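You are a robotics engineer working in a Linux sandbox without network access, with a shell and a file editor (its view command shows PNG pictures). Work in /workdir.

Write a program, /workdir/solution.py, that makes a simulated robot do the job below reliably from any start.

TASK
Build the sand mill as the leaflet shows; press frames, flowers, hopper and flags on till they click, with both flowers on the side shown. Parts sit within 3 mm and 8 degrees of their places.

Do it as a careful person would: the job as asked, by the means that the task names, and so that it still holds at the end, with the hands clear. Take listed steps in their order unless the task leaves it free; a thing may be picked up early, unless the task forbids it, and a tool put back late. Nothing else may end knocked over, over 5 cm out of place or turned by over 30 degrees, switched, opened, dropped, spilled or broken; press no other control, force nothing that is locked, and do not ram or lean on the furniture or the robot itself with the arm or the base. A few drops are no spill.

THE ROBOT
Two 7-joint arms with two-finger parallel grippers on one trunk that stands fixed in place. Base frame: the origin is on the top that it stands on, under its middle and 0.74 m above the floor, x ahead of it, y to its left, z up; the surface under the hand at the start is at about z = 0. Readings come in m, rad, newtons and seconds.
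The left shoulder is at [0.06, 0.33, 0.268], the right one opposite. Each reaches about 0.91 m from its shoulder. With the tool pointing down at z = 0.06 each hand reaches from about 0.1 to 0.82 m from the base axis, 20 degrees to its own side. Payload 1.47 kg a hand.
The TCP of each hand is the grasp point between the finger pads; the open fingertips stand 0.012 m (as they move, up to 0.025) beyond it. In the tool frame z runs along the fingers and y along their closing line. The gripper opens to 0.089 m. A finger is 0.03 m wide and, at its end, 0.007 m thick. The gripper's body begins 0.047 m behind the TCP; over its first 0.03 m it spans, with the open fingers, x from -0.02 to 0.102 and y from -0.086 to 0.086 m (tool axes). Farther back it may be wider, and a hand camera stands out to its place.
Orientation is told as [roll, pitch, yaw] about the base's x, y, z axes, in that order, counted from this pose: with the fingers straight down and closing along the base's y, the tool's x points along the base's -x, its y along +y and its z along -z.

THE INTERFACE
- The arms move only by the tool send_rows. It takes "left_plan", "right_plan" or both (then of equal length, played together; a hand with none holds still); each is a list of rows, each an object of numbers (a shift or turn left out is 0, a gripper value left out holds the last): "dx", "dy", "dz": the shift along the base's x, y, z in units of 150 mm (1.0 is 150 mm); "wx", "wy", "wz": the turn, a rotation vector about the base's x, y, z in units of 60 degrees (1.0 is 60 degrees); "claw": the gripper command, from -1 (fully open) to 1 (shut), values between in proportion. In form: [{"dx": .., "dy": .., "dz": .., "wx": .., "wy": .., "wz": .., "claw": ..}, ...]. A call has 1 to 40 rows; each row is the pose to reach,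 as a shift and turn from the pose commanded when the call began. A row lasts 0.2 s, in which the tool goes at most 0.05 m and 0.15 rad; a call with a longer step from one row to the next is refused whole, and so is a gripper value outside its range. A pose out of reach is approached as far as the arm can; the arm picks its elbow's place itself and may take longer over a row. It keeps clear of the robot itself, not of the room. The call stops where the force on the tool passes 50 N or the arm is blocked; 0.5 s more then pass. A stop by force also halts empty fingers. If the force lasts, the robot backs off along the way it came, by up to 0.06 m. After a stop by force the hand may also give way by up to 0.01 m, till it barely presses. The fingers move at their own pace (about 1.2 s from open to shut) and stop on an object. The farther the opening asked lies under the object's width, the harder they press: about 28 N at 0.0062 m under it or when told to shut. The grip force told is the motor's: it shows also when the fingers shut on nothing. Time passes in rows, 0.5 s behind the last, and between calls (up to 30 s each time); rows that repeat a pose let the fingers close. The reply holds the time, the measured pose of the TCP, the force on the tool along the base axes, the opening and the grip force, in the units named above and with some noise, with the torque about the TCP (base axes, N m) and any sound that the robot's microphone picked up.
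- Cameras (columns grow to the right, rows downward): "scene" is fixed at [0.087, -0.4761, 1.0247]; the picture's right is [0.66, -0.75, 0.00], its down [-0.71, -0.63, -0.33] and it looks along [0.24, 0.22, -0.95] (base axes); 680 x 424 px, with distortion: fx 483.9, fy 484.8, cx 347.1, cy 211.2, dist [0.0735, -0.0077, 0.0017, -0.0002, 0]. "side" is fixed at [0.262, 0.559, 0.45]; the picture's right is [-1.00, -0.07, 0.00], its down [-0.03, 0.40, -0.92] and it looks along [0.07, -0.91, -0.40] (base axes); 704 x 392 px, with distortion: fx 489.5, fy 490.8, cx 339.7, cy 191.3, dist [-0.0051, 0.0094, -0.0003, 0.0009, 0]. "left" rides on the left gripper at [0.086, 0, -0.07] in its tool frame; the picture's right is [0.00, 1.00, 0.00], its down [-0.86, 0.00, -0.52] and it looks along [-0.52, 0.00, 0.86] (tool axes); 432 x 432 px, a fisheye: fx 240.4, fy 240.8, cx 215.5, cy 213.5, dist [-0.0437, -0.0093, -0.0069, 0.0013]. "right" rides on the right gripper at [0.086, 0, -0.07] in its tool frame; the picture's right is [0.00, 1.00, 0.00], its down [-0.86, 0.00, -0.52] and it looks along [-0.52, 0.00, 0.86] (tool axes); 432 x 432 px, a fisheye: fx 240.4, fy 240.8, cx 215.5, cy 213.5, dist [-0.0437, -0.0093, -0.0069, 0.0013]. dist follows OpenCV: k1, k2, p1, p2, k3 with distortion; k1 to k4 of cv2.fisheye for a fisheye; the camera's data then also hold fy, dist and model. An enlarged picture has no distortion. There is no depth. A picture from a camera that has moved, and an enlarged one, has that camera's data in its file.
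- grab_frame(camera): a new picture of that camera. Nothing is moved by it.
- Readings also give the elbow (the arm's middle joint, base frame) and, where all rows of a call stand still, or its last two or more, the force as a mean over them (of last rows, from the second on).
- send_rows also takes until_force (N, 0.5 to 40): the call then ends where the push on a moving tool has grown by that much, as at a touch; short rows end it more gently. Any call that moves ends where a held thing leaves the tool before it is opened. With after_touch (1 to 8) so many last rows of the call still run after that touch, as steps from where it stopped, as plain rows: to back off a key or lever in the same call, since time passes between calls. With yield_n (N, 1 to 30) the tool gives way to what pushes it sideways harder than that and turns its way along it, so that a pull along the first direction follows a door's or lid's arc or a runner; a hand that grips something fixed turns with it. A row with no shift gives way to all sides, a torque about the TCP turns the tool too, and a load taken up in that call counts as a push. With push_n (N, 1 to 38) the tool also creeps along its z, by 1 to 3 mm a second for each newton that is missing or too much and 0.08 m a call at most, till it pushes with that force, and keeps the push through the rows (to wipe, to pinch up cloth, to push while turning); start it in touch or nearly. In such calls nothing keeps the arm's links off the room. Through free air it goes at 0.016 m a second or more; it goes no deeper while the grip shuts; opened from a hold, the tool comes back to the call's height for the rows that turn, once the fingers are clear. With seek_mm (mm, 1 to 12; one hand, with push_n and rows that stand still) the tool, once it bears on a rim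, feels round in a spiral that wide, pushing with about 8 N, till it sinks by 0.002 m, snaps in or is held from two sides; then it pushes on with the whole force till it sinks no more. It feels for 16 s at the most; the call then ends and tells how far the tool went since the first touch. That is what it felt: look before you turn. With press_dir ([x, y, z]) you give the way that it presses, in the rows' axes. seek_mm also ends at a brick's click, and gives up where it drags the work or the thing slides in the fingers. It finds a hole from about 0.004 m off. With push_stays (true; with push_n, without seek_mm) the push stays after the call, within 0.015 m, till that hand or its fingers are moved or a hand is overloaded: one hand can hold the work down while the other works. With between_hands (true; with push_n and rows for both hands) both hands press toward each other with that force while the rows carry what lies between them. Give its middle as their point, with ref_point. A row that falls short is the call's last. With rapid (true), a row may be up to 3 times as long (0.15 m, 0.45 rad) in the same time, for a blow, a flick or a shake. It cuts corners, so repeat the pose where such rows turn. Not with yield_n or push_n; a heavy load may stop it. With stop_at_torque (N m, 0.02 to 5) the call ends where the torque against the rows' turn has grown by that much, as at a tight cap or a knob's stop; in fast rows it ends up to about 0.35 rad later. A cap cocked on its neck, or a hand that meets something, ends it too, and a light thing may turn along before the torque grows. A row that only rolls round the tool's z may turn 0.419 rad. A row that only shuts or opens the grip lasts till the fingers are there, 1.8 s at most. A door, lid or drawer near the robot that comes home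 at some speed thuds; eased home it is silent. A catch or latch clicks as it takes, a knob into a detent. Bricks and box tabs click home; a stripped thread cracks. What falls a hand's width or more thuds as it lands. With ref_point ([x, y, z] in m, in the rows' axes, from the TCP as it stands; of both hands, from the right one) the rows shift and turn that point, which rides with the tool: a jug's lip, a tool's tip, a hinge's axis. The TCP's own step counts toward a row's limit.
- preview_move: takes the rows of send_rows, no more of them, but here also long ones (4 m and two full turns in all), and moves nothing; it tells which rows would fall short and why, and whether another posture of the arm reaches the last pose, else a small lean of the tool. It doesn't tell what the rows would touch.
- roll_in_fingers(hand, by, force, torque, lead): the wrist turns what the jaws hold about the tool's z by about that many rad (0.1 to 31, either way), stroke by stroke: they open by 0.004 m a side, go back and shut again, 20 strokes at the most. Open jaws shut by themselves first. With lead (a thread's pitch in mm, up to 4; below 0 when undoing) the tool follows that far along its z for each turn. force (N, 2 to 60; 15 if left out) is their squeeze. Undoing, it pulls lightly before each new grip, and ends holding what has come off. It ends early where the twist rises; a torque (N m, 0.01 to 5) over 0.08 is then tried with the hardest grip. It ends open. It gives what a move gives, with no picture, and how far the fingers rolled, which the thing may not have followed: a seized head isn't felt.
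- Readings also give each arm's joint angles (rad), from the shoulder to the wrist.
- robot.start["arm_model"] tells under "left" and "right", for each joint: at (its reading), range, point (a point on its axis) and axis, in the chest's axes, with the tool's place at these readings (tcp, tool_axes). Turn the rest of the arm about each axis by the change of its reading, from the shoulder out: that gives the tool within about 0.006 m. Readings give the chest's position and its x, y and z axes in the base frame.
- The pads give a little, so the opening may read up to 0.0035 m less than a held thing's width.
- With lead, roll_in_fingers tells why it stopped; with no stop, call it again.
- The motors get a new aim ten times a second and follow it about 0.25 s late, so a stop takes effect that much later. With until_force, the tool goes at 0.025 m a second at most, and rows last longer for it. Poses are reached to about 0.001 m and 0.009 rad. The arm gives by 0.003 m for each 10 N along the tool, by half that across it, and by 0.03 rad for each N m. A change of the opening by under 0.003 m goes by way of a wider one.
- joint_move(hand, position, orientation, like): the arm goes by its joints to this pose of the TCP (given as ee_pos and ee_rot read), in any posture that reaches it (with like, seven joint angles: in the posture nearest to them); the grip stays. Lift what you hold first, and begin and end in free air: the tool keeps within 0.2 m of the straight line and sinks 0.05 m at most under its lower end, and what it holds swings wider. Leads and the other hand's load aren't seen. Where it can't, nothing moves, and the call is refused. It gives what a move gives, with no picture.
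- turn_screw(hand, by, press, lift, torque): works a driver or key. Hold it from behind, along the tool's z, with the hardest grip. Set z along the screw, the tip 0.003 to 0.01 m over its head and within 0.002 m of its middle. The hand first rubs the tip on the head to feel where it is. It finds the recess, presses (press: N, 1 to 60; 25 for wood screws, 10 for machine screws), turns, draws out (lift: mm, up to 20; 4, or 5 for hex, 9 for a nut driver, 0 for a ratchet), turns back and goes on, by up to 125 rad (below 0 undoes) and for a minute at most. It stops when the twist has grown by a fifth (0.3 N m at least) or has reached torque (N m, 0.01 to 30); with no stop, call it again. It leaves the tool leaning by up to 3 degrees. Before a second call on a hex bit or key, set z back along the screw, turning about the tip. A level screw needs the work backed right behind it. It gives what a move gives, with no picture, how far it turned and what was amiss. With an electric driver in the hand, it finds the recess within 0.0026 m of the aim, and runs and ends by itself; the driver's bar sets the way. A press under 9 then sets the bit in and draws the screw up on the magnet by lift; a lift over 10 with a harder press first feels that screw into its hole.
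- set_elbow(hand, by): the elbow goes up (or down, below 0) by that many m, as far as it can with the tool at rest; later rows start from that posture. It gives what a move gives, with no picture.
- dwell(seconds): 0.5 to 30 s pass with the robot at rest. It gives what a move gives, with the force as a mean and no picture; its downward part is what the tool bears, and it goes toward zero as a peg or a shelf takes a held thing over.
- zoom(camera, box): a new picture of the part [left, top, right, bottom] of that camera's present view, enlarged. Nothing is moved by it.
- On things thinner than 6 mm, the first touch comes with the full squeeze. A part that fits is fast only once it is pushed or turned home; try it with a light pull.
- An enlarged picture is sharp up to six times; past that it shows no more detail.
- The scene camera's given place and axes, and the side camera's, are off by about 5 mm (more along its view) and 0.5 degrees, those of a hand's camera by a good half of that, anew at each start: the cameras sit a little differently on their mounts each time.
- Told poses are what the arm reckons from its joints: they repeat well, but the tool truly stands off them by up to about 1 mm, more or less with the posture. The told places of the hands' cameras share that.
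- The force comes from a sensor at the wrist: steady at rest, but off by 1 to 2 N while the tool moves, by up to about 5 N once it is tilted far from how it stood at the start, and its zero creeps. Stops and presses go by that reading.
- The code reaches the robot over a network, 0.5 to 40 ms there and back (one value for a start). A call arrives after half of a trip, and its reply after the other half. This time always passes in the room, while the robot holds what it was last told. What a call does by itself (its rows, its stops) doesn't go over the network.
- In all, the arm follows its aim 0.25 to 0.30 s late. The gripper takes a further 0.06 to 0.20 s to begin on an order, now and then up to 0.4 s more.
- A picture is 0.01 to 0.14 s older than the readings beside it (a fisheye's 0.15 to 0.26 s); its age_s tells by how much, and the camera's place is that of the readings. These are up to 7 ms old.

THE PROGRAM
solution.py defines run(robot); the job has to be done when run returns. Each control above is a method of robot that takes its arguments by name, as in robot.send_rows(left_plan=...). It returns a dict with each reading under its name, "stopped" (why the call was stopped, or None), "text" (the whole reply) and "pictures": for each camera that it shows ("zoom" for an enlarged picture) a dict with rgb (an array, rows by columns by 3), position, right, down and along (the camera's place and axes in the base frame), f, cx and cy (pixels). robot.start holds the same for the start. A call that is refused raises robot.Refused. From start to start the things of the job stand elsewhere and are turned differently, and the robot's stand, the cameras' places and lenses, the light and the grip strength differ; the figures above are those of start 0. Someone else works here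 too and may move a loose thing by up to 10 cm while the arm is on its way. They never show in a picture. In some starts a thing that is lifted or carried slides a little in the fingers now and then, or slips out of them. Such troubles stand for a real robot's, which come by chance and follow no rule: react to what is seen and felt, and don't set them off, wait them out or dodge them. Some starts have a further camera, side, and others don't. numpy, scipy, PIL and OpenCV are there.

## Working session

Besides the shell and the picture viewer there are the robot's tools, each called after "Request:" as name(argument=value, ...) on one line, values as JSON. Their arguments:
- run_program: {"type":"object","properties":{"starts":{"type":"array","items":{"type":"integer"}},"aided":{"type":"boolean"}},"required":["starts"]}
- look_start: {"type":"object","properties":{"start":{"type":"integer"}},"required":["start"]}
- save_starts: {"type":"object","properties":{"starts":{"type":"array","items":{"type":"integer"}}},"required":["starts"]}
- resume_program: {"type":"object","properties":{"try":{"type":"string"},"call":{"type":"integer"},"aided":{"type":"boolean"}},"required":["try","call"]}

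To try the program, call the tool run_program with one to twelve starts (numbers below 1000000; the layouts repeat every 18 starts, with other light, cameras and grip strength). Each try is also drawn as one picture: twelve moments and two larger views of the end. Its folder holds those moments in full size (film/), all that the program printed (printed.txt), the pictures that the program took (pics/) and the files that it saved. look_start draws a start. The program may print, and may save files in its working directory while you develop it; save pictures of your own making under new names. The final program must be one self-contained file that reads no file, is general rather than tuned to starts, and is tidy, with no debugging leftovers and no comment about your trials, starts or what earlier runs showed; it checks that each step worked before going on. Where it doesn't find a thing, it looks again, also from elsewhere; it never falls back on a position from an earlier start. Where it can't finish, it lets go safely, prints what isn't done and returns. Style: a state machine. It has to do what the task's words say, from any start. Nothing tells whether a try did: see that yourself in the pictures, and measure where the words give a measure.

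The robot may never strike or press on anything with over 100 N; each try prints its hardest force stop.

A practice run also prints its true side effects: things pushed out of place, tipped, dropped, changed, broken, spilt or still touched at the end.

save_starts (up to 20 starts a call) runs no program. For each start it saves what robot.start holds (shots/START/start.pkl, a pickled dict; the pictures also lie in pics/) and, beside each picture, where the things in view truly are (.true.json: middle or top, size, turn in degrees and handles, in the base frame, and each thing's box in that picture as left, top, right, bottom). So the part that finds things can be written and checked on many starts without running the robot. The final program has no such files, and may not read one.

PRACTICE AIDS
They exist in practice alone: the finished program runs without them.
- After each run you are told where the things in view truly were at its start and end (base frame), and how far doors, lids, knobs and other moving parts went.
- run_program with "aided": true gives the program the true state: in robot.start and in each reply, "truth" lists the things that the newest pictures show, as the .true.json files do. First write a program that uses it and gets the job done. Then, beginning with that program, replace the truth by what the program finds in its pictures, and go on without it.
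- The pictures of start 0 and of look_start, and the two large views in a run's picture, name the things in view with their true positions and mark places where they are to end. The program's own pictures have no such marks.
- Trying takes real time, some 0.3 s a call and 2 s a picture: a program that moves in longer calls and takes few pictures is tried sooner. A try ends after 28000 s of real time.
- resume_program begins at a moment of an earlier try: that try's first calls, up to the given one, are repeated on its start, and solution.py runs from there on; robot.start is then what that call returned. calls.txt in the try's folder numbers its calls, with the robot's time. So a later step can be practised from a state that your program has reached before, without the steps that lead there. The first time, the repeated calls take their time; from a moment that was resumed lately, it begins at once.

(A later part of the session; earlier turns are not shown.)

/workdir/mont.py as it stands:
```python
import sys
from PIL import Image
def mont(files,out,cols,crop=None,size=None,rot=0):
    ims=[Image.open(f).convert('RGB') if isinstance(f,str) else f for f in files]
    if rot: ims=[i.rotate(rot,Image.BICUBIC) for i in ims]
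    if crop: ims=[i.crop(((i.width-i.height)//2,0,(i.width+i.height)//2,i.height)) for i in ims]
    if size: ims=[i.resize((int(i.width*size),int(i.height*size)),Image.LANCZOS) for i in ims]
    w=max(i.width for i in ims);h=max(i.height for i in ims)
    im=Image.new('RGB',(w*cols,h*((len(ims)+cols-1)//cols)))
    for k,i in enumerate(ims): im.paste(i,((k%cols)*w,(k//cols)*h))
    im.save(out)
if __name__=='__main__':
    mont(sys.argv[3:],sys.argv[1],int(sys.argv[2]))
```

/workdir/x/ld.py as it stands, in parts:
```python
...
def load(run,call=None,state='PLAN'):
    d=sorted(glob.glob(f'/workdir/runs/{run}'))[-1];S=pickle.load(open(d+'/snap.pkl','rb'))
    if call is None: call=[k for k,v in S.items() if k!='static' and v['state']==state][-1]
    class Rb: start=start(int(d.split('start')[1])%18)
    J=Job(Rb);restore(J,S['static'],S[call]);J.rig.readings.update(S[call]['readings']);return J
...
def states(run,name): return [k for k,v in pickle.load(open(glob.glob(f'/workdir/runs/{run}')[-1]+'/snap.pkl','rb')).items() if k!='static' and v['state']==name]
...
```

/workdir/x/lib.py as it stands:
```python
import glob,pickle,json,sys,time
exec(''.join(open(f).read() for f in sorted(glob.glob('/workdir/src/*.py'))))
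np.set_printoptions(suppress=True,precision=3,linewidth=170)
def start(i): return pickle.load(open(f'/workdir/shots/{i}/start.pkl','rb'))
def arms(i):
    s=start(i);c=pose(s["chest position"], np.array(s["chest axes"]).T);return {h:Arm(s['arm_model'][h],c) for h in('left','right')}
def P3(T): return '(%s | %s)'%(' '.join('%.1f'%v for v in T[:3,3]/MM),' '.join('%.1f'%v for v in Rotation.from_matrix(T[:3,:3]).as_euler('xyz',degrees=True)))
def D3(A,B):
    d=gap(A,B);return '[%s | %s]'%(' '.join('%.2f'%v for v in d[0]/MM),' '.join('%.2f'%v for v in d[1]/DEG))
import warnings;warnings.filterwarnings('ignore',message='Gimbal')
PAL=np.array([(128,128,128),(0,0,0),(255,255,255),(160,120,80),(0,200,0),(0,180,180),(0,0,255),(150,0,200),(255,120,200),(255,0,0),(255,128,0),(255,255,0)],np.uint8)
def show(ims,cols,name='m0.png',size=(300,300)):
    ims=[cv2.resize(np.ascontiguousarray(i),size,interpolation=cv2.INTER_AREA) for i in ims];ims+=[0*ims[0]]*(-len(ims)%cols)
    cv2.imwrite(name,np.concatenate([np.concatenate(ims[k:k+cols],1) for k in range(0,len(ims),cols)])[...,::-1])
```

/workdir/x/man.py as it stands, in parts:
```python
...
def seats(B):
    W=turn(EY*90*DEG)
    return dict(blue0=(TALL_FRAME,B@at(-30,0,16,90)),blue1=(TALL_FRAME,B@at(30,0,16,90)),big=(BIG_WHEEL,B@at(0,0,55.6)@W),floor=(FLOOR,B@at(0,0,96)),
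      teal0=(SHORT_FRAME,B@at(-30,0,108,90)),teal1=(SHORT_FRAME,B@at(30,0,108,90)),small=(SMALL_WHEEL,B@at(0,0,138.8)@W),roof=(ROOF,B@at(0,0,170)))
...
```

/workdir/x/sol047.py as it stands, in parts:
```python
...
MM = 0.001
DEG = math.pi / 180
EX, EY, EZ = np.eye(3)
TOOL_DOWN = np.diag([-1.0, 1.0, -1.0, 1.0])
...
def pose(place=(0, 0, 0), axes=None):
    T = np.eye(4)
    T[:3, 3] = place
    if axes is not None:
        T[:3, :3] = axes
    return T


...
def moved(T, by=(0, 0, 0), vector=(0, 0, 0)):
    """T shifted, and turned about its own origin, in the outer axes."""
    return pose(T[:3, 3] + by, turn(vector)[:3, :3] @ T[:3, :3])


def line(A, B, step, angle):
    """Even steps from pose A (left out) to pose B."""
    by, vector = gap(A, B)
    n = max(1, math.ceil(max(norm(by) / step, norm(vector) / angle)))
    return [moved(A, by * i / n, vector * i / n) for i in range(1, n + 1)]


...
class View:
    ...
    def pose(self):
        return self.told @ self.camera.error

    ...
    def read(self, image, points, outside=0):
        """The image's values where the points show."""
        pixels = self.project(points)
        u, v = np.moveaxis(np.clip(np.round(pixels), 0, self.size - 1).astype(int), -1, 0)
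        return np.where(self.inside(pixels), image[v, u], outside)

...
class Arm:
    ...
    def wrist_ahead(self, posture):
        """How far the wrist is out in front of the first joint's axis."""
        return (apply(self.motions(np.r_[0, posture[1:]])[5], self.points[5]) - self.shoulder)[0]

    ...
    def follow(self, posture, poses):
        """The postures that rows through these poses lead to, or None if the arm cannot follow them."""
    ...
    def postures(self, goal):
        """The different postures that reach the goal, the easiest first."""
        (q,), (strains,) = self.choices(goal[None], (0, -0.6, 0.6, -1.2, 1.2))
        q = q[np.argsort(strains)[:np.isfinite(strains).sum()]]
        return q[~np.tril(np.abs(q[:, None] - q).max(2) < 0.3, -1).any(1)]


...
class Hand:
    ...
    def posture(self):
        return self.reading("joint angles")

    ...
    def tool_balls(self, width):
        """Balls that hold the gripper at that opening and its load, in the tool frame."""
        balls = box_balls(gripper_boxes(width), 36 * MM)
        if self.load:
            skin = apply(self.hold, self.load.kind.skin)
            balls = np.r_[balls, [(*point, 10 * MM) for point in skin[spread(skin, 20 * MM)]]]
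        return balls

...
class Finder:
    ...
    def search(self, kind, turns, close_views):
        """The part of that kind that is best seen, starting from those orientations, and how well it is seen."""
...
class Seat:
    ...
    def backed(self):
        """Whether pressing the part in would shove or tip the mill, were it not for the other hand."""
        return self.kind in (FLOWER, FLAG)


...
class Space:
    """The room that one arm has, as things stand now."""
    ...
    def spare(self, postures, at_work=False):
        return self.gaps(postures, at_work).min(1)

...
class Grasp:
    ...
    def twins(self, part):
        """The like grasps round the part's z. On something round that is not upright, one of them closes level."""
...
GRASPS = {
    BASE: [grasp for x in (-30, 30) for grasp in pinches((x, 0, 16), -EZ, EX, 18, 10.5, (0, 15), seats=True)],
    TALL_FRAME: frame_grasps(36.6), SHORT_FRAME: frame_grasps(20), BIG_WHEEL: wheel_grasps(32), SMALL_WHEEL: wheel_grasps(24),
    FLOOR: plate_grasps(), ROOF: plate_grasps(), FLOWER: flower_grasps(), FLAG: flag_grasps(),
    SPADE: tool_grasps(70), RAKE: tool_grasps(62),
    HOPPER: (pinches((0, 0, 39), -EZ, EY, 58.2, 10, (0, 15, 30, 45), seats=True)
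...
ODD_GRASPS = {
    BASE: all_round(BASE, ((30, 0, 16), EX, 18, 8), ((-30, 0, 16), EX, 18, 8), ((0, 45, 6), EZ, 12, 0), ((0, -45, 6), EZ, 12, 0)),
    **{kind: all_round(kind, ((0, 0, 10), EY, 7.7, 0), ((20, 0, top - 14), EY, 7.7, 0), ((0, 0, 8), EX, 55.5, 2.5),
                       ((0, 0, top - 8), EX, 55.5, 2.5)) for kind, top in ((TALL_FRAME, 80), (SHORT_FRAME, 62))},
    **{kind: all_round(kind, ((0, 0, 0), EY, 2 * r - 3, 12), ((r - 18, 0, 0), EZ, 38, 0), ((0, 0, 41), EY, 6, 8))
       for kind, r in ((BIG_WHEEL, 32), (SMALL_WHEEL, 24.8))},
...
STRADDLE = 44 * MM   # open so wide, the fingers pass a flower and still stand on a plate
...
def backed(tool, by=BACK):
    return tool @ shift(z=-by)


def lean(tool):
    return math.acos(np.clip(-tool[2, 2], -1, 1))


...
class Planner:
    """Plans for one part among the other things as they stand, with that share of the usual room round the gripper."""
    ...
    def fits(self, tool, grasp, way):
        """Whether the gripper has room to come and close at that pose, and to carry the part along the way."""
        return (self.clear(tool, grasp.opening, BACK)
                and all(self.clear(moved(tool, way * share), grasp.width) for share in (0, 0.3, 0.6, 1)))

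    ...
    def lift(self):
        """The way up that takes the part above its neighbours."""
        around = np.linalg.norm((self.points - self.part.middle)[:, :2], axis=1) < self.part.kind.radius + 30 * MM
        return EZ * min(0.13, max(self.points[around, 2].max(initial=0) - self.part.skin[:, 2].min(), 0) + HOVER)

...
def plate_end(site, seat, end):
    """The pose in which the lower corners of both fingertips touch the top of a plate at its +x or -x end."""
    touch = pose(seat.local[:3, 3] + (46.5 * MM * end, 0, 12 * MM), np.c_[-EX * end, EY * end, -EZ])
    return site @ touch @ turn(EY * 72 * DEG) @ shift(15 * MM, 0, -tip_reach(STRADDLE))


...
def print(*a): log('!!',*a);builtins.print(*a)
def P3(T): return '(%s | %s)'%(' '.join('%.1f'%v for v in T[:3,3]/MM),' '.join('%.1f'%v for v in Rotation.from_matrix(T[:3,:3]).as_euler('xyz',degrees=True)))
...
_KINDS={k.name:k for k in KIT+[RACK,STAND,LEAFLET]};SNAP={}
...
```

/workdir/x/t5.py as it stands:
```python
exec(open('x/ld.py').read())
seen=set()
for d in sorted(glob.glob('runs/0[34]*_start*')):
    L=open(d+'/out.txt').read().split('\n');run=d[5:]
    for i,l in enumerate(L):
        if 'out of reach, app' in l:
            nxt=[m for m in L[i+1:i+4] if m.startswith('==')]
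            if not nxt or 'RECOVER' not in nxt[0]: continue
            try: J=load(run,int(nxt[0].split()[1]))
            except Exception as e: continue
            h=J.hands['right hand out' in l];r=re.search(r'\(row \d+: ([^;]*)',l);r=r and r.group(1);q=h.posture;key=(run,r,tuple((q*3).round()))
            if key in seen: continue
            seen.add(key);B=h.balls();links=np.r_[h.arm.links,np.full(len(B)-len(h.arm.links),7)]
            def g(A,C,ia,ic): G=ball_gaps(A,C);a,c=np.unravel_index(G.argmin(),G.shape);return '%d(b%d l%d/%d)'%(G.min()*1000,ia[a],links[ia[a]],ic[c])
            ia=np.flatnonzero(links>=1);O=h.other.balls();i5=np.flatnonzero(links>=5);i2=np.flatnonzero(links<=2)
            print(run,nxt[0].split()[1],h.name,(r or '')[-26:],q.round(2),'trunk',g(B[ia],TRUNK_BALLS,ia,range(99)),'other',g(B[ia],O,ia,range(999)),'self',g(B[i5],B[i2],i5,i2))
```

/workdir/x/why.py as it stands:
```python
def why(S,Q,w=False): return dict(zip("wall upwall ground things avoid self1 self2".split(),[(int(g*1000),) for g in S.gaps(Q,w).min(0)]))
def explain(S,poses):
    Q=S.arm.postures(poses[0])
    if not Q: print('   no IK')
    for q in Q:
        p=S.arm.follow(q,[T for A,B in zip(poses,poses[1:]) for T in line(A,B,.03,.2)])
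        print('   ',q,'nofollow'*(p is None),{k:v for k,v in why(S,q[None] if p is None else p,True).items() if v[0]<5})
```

```bash
cd /workdir && sed -i "s#glob.glob('runs/0\[34\]\*_start\*')#glob.glob('runs/047_start*')#" x/t5.py && OMP_NUM_THREADS=1 timeout 500 python3 x/t5.py; cat > x/t6.py <<'EOF'
exec(open('x/lib.py').read())
A=arms(0);rows=[]
for d in sorted(glob.glob('runs/04[347]_start*')):
    last={}
    for l in open(d+'/out.txt'):
        m=re.search(r'#(\d+) .*joint_move +(\w+) .* q\[(.*?)\] dq ([\d.]+)(.*)',l)
        if m:
            q=np.array(m[3].split(),float);dq=float(m[4]);wa=A[m[2]].wrist_ahead(q);p=last.get(m[2],q);rows.append((wa,abs(q[6]),dq,q[3]))
            if dq>.3: print(d[5:],m[1],m[2],p,'->',q,'dq',dq,'wa %.2f %.2f'%(A[m[2]].wrist_ahead(p),wa),m[5][:60])
            last[m[2]]=q
rows=np.array(rows);print(len(rows),A['left'].limits.T)
for lo,hi in((-1,.03),(.03,.07),(.07,.11),(.11,.15),(.15,.2),(.2,1)):
    for a,b in((0,2.5),(2.5,4)):
        r=rows[(rows[:,0]>lo)&(rows[:,0]<=hi)&(rows[:,1]>a)&(rows[:,1]<=b)]
        if len(r): print(lo,hi,a,len(r),np.percentile(r[:,2],[50,90,100]))
EOF
OMP_NUM_THREADS=1 python3 x/t6.py
```

```text
047_start110 641 left ould meet the robot's body [1.29 1.04 0.05 1.14 0.62 0.74 1.69] trunk 128(b14 l3/8) other 29(b39 l7/2) self 192(b18 l5/12)
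047_start110 650 left ould meet the robot's body [ 1.26  0.94  0.07  1.27  0.61  0.71 -1.46] trunk 141(b14 l3/9) other 28(b32 l7/2) self 189(b18 l5/12)
047_start110 658 left ould meet the robot's body [ 1.26  1.04  0.09  1.13  0.57  0.75 -1.42] trunk 133(b14 l3/8) other 29(b45 l7/2) self 192(b18 l5/12)
047_start110 691 left ould meet the robot's body [ 1.36  0.87 -0.04  1.39  0.86  0.58 -1.71] trunk 128(b14 l3/9) other 28(b32 l7/2) self 186(b18 l5/12)
047_start110 699 left ould meet the robot's body [ 1.31  0.96 -0.    1.24  0.69  0.75  1.64] trunk 131(b14 l3/9) other 28(b37 l7/2) self 190(b18 l5/12)
047_start110 705 left ould meet the robot's body [1.18 0.89 0.26 1.3  0.04 0.75 1.4 ] trunk 157(b14 l3/9) other 32(b46 l7/3) self 188(b18 l5/12)
047_start114 632 left m would meet the other arm [ 1.65 -0.99 -0.23  2.6  -1.03  0.98  1.18] trunk 176(b27 l6/13) other 3(b34 l7/23) self 98(b18 l5/12)
047_start118 466 left m would meet the other arm [ 1.2   1.3   0.97  0.48 -0.9   1.56  1.04] trunk 100(b14 l3/7) other 25(b62 l7/7) self 187(b18 l5/12)
047_start121 962 left m would meet the other arm [ 1.42  0.64 -0.02  1.04 -0.52  1.37  1.42] trunk 139(b14 l3/11) other 13(b27 l6/18) self 194(b18 l5/12)
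047_start125 465 left m would meet the other arm [ 1.5  -0.74 -0.7   2.24  0.86  1.37 -0.5 ] trunk 230(b9 l1/7) other -6(b77 l7/27) self 136(b18 l5/12)
043_start74 75 right [ 0.78  0.04  0.21  2.44 -0.01  0.67 -0.63] -> [ 0.76  0.    0.23  2.42  0.    0.72 -0.64] dq 1.56 wa 0.33 0.33  stopped (right hand): the held thing left the tool; the com
043_start81 171 right [ 1.03 -0.16 -0.6   1.63 -0.09  1.64 -2.71] -> [ 0.64 -0.75  0.59  2.    0.08  1.19 -2.66] dq 0.33 wa 0.27 0.09 
043_start81 392 left [ 0.83 -0.11  0.01  2.51  0.33  1.11 -1.94] -> [ 0.53 -0.02 -0.34  2.64  1.46  1.22 -2.59] dq 0.34 wa 0.31 0.27 
044_start102 398 left [ 0.86  0.11  0.11  2.42  0.52  1.08 -2.06] -> [ 1.16 -0.03  0.36  2.19 -0.8   1.03 -1.26] dq 0.37 wa 0.34 0.35 
044_start103 2 right [-3.03 -0.78  0.    1.69  0.56  2.16  1.46] -> [-3.03 -0.78  0.    1.69  0.56  2.16  1.46] dq 1.6 wa 0.05 0.05 
044_start104 118 left [ 0.42 -0.42  0.03  2.69  0.02  0.87  0.44] -> [ 0.44 -0.52  0.02  2.56  0.01  1.09  0.45] dq 0.5 wa 0.24 0.24  LIKE [ 0.92 -0.01  0.    2.31 -0.    0.84  0.92] stopped (l
044_start93 612 right [ 0.07 -0.9   0.2   1.91  0.24  2.06  2.51] -> [ 0.21 -0.96  0.18  2.02 -0.04  1.8   2.04] dq 1.42 wa 0.05 0.05  LIKE [-0.29 -1.3   0.19  2.75  1.38  2.93  0.91] the right 
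044_start97 788 left [ 1.5  -0.85  0.    2.63 -0.29  1.19 -2.08] -> [ 0.46 -0.8   0.07  1.97 -2.38 -1.46  2.02] dq 2.94 wa 0.17 0.11 
047_start110 206 right [ 0.98 -0.15 -0.42  1.13 -0.07  2.14 -2.61] -> [ 0.99 -0.04 -0.41  1.03  0.23  2.26 -2.42] dq 0.34 wa 0.22 0.26 
047_start113 618 right [ 0.07 -0.49  0.2   2.57 -0.01  0.94 -0.34] -> [ 0.07 -0.49  0.2   2.57 -0.    0.93 -0.34] dq 2.05 wa 0.24 0.24  LIKE [ 0.14 -0.45  0.4   2.68  0.56  0.83  1.71] stopped (r
047_start114 629 left [ 1.09 -0.93  0.41  2.65 -0.49  0.34  0.83] -> [ 2.33 -0.99 -0.09  2.65 -1.63  1.32  1.77] dq 1.33 wa 0.13 0.13 
047_start119 240 left [ 0.39 -0.22 -0.    2.57  0.01  0.78  0.38] -> [ 0.56  0.04  0.29  1.96 -0.01  1.06  1.21] dq 0.33 wa 0.29 0.39 
047_start119 310 right [-0.01 -1.11  0.23  2.25  0.15  1.87 -0.7 ] -> [ 0.59 -1.09  0.43  2.08 -0.1   2.06 -2.26] dq 0.64 wa 0.04 -0.01  LIKE [ 0.23 -1.3   0.47  2.07  0.01  2.06 -2.9 ] the right 
4741 [[-2.1   -1.45  -3.054 -0.052 -3.054  0.    -3.054]
 [ 2.1    2.059  3.054  3.159  3.054  3.107  3.054]]
-1 0.03 0 105 [0.02  0.066 0.64 ]
-1 0.03 2.5 32 [0.02 0.07 0.11]
0.03 0.07 0 250 [0.01 0.05 1.6 ]
0.03 0.07 2.5 95 [0.01 0.06 0.09]
0.07 0.11 0 261 [0.02 0.06 0.11]
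0.07 0.11 2.5 52 [0.03  0.069 0.33 ]
0.11 0.15 0 382 [0.02 0.05 2.94]
0.11 0.15 2.5 72 [0.01  0.058 0.1  ]
0.15 0.2 0 482 [0.01 0.06 0.09]
0.15 0.2 2.5 49 [0.01  0.052 0.09 ]
0.2 1 0 2674 [0.02 0.08 2.05]
0.2 1 2.5 277 [0.03 0.09 0.34]
```

```bash
cd /workdir && cat > x/t7.py <<'EOF'
exec(open('x/ld.py').read())
def explain(S,poses):
    Q=S.arm.postures(poses[0])
    if not len(Q): print('   no IK')
    for q in Q:
        p=S.arm.follow(q,[T for A,B in zip(poses,poses[1:]) for T in line(A,B,.03,.2)])
        print('   ',q.round(2),'nofollow'*(p is None),{k:v for k,v in why(S,q[None] if p is None else p,True).items() if v[0]<5})
if __name__=='__main__':
  run='047_start125';c=states(run,'PRESS_HOME');print(c);J=load(run,c[0]);W=J.world
  for h in J.hands:
    print(h.name,h.posture,P3(h.pose@TOOL_DOWN))
    tool=moved(plate_end(W.site,W.seats[4],h.arm.mirror),4*MM*EZ);S=Space(W,h);S.tool=h.tool_balls(STRADDLE);explain(S,[backed(tool),tool]);print(why(S,h.posture[None]))
EOF
OMP_NUM_THREADS=1 python3 x/t7.py; grep -A22 -m1 "PRESS_HOME clicks" runs/047_start125/out.txt | cut -c1-200; echo; grep -n -E "^==|^!!|FIND" runs/047_start122/out.txt | cut -c1-250 | awk '/fetch the hopper/{f=1} f&&n++<12'; grep -m1 "FIND hopper" runs/047_start122/out.txt | cut -c1-300
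```

```text
[]
== 810 PRESS_HOME clicks 7
   #811 t=1200.7 cpu 0.7 send_rows  left (290.7 -52.3 310.9 | 0.4 0.1 123.0) F[-1.4, -0.1, 0.7] w43.5/0
!! PRESS_HOME: no room to work for the left hand
== 811 RECOVER clicks 7
== 811 PLAN clicks 7
== 811 PRESS_HOME clicks 7
   #812 t=1201.7 cpu 0.1 send_rows  left (290.7 -52.3 310.9 | 0.4 0.1 123.0) F[-1.4, -0.2, 0.5] w43.5/0
!! PRESS_HOME: no room to work for the left hand
== 812 RECOVER clicks 7
== 812 PLAN clicks 7
== 812 PRESS_HOME clicks 7
   #813 t=1202.7 cpu 0.1 send_rows  left (290.7 -52.4 310.9 | 0.4 0.1 123.0) F[-1.4, 0.0, 0.5] w43.5/0
!! PRESS_HOME: no room to work for the left hand
== 813 RECOVER clicks 7
== 813 PLAN clicks 7
== 813 RESEAT clicks 7
   #814 t=1208.8 cpu 4.6 send_rows  left (290.7 -52.3 310.9 | 0.4 0.1 123.0) F[-1.4, -0.3, 0.6] w74.8/0
   #815 t=1210.7 cpu 0.6 joint_move  right (163.1 -142.5 378.8 | 8.3 -7.8 -36.6) F[-0.3, 0.6, -0.4] w0.0/18 q[0.24 -1.18 0.41 2.35 0.33 1.72 -1.98] dq 0.06
   #816 t=1212.0 cpu 0.0 joint_move  right (124.5 -223.7 407.0 | -3.3 8.1 -75.4) F[-0.1, 0.5, -0.1] w0.0/18 q[0.12 -1.16 0.14 2.26 0.30 2.09 -1.52] dq 0.02
   #817 t=1216.5 cpu 0.0 joint_move  right (259.6 -235.0 286.0 | -0.1 -18.9 80.0) F[-0.1, 0.4, -0.3] w0.0/18 q[0.10 -1.09 0.01 2.70 0.33 1.44 1.82] dq 0.01
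   #818 t=1217.3 cpu 0.1 joint_move  left (291.3 -50.8 287.0 | 0.1 -0.2 122.4) F[-1.2, -0.5, 0.8] w74.8/0 q[1.05 -0.11 -0.03 1.99 -0.00 1.26 0.02] dq 0.03
   #819 t=1218.3 cpu 0.0 send_rows  left (290.7 -50.2 266.6 | 0.1 -0.2 122.5) F[-1.5, -0.7, 0.5] w74.8/0
  fit81 hopper s 0.84 c 0.97 n 239 v2 (289.7 -52.0 176.1 | 0.2 -0.1 93.0) moved [-1.1 -1.1 -0.6 | 0.1 0.2 0.7]

469:!! PLAN: no way was found to fetch the hopper
470:== 473 RECOVER clicks 4
471:== 473 SURVEY clicks 4
495:  FIND hopper (238.2 -466.7 -0.2 | 0.1 0.0 -16.6) [[(174, 0.42, 854), (53, 0.39, 1536), (0, 0.63, 1537), (54, 0.38, 1520), (0, 0.65, 1546)], [(0, 0.65, 1544)], (0.99, 0.98)]
496:  FIND spade (339.9 -312.6 3.9 | -0.2 0.5 90.7) [[(0, 0.65, 638), (0, 0.63, 637), (0, 0.64, 638), (120, 0.18, 633)], [(0, 0.65, 638)], (0.52, 0.53)]
497:  FIND rake (338.9 -377.5 4.0 | 0.1 -0.1 89.8) [[(1, 0.42, 1077), (3, 0.4, 954), (0, 0.55, 1105), (71, 0.23, 1139)], [(0, 0.55, 1105)], (0.58, 0.49)]
498:  FIND flag (542.7 -344.3 5.8 | -105.1 83.4 103.4) [[(91, 0.76, 650), (92, 0.66, 682), (89, 0.58, 726), (91, 0.65, 727), (90, 0.57, 695), (91, 0.76, 621), (91, 0.66, 690), (91, 0.57, 754), (91, 0.68, 762), (91, 0.58, 698)], [(91, 0.76, 638)], (0.
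499:  FIND blue frame None []
500:  FIND teal frame (318.7 -11.0 16.1 | 0.3 1.8 0.9) [[(0, 0.3, 989), (1, 0.3, 1113), (1, 0.32, 1093), (106, 0.37, 1124)], [(113, 0.42, 1098)], (0.76, 0.77), [(18, 0.22, 565), (86, 0.17, 563), (20, 0.22, 849)], [(19, 0.24, 529)], (0.72, 0.66), [(94
501:  FIND orange wheel None [[(128, 0.21, 840), (81, 0.23, 794), (37, 0.23, 1114), (128, 0.2, 848), (90, 0.26, 700)], [(90, 0.27, 696), (90, 0.25, 721)], (0.45, 0.37)]
502:== 518 PLAN clicks 4
503:!! PLAN: no way was found to fetch the teal frame
  FIND hopper (238.1 -466.8 -0.2 | 0.0 -0.0 10.8) [[(0, 0.6, 1553), (173, 0.51, 881), (48, 0.48, 1532), (54, 0.46, 1502)], [(0, 0.6, 1552)], (0.94, 0.94)]Traceback (most recent call last):
  File "/workdir/x/t7.py", line 9, in <module>
    run='047_start125';c=states(run,'PRESS_HOME');print(c);J=load(run,c[0]);W=J.world
                                                                      ~^^^
IndexError: list index out of range
```

```bash
cd /workdir && sed -i "s/c=states(run,'PRESS_HOME');print(c);J=load(run,c\[0\])/J=load(run,810)/" x/t7.py && OMP_NUM_THREADS=1 python3 x/t7.py; cat > x/t8.py <<'EOF'
exec(open('x/ld.py').read())
def best(J,part,G,n=5,most=65,cap=250):
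    J.world.tight=True;P=Planner(J.world,J.hands,part);lift=P.lift();out=[];F=[t for g in G for t in g.twins(part) if lean(part.pose@t.tool)<most*DEG and P.fits(part.pose@t.tool,t,lift)]
    print(part.kind.name,P3(part.pose),'fitting',len(F),'lift',lift,'wall',J.world.low,J.world.high)
    for t in F[::max(1,len(F)//cap)]:
        T=part.pose@t.tool
        for h in J.hands:
            S=P.spaces[h];S.tool=h.tool_balls(t.opening);poses=[backed(T),T,moved(T,lift)]
            for q in S.arm.postures(poses[1]):
                g=S.spare(q[None],True)[0]
                if g>-.03:
                    ps=[S.arm.follow(q,line(T,B,.03,.2)) for B in poses[::2]]
                    out.append((g,h.name,P3(T@TOOL_DOWN),'w%.0f'%(t.width*1000),q.round(2).tolist(),[p is not None and {k:v[0] for k,v in why(S,p,True).items() if v[0]<3} for p in [q[None]]+ps]))
    for hn in('left','right'):
        for o in sorted([o for o in out if o[1]==hn],key=lambda o:-o[0])[:n]: print('  ',*o[1:])
if __name__=='__main__':
  run,call,name=sys.argv[1:4];J=load(run,[c for c in states(run,'PLAN') if c<=int(call)][-1]);k=_KINDS[name]
  for p in J.world.loose:
    if p.kind is k: best(J,p,GRASPS[k]+ODD_GRASPS[k])
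EOF
export OMP_NUM_THREADS=1; (python3 x/t8.py 047_start122 473 hopper; python3 x/t8.py 047_start110 640 flag) > /tmp/a.txt 2>&1 & python3 x/t8.py 047_start118 465 flower > /tmp/b.txt 2>&1; wait; cat /tmp/a.txt /tmp/b.txt
```

```text
left [ 1.056 -0.113 -0.03   1.929  0.003  1.325  0.03 ] (290.7 -52.4 310.9 | 0.4 0.1 123.0)
    [ 0.26 -0.29 -0.    2.97  1.69  1.16 -2.65]  {'self1': (-7,)}
    [-0.3  -0.35  0.56  2.98  1.74  1.33 -2.63]  {'self1': (-36,)}
    [ 0.85 -0.35 -0.6   2.97  1.63  0.97 -2.67]  {'self1': (-6,)}
    [-0.7  -0.52  0.98  2.99  1.82  1.56 -2.59]  {'self1': (-72,)}
    [ 1.54 -1.07 -1.34  3.01  1.16  0.2  -2.49] nofollow {'self1': (-11,)}
{'wall': (306,), 'upwall': (578,), 'ground': (259,), 'things': (18,), 'avoid': (182,), 'self1': (132,), 'self2': (225,)}
right [ 0.23  -1.236  0.698  2.431  0.415  1.401 -2.56 ] (179.5 -63.2 346.2 | 0.1 -26.9 5.0)
    [-0.26 -0.19 -0.    2.87  1.16  1.42 -2.7 ]  {}
    [ 0.33 -0.23 -0.6   2.88  1.11  1.31 -2.65]  {}
    [ 0.89 -0.5  -1.19  2.91  0.9   1.04 -2.49]  {'wall': (-44,)}
    [-1.26 -0.33  1.    2.85  1.27  1.67 -2.78]  {'self1': (-52,)}
{'wall': (57,), 'upwall': (105,), 'ground': (269,), 'things': (1000,), 'avoid': (86,), 'self1': (86,), 'self2': (212,)}
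hopper (238.1 -466.8 -0.2 | 0.0 -0.0 10.8) fitting 0 lift [0.    0.    0.045] wall [-0.116 -0.478] [0.688 1.086]
flag (171.5 -442.1 5.8 | -149.0 88.1 -47.5) fitting 75 lift [0.    0.    0.075] wall [-0.112 -0.478] [0.684 1.094]
   left (179.6 -410.2 29.5 | -2.0 45.9 45.1) w7 [1.28, 1.05, -0.0, 1.2, 1.11, 0.77, -1.86] [{}, {}, {}]
   left (179.6 -410.2 29.5 | -2.0 45.9 45.1) w7 [1.46, 1.08, -0.33, 1.18, 1.39, 0.92, -1.91] [{}, {}, {}]
   left (176.1 -413.8 30.6 | 1.6 -30.9 -134.3) w7 [1.31, 1.07, 0.01, 1.09, 0.64, 0.76, 1.7] [{}, {}, {}]
   left (176.1 -413.8 30.6 | 1.6 -30.9 -134.3) w7 [1.0, 1.15, 0.56, 1.13, -0.04, 0.67, 2.01] [{}, {}, {}]
   left (176.1 -413.8 30.6 | 1.6 -30.9 -134.3) w7 [1.61, 1.15, -0.56, 1.05, 1.21, 0.98, 1.54] [{}, {}, {}]
   right (179.6 -410.2 29.5 | -2.0 45.9 45.1) w7 [-0.45, -0.1, 0.6, 2.96, -0.53, 0.99, 2.92] [{'self1': 0}, {'self1': 0}, {'self1': 0}]
   right (177.0 -397.4 29.1 | -2.0 45.9 45.1) w7 [-0.39, -0.1, 0.6, 2.96, -0.48, 1.0, 2.94] [{'self1': -5}, {'self1': -5}, {'self1': -5}]
   right (177.0 -397.4 29.1 | -2.0 45.9 45.1) w7 [-0.96, -0.24, 1.24, 2.97, -0.27, 0.94, 2.78] [{'self1': -24}, {'self1': -24}, {'self1': -24}]
   right (179.6 -410.2 29.5 | -2.0 45.9 45.1) w7 [-1.02, -0.24, 1.25, 2.98, -0.32, 0.92, 2.76] [{'self1': -25}, {'self1': -25}, {'self1': -25}]
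flower (168.7 -379.3 22.0 | 0.0 0.0 29.7) fitting 46 lift [0.    0.    0.053] wall [-0.168 -0.48 ] [0.636 1.108]
   left (178.2 -373.9 52.3 | 0.0 30.0 29.7) w36 [1.26, 1.0, 0.01, 1.11, 0.61, 1.0, -1.69] [{}, {}, {}]
   left (178.2 -373.9 52.3 | 0.0 30.0 29.7) w36 [1.26, 1.0, 0.01, 1.11, 0.61, 1.0, -1.69] [{}, {}, {}]
   left (178.2 -373.9 52.3 | 0.0 30.0 29.7) w36 [0.94, 1.08, 0.58, 1.14, 0.02, 0.91, -1.42] [{}, {}, {}]
   left (178.2 -373.9 52.3 | 0.0 30.0 29.7) w36 [0.94, 1.08, 0.58, 1.14, 0.02, 0.91, -1.42] [{}, {}, {}]
   left (178.2 -373.9 52.3 | 0.0 30.0 29.7) w36 [0.71, 1.33, 1.11, 1.11, -0.64, 1.01, -1.13] [{}, {}, {}]
   right (178.2 -373.9 52.3 | 0.0 30.0 29.7) w36 [0.03, -0.47, -0.0, 3.06, -0.28, 1.04, 2.85] [{'self1': -8}, {'self1': -8}, {'self1': -8}]
   right (178.2 -373.9 52.3 | 0.0 30.0 29.7) w36 [0.03, -0.47, -0.0, 3.06, -0.28, 1.04, 2.85] [{'self1': -8}, {'self1': -8}, {'self1': -8}]
   right (178.2 -373.9 52.3 | 0.0 30.0 29.7) w36 [-0.64, -0.65, 0.89, 3.06, 0.29, 1.05, 2.43] [{'self1': -25}, {'self1': -25}, {'self1': -25}]
   right (178.2 -373.9 52.3 | 0.0 30.0 29.7) w36 [-0.64, -0.65, 0.89, 3.06, 0.29, 1.05, 2.43] [{'self1': -25}, {'self1': -25}, {'self1': -25}]
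```

```bash
cd /workdir && python3 mont.py m0.png 2 shots/14/pics/*scene.png shots/10/pics/*scene.png shots/2/pics/*scene.png $(ls runs/047_start118/film/* | tail -1)
```

```text
(no output)
```

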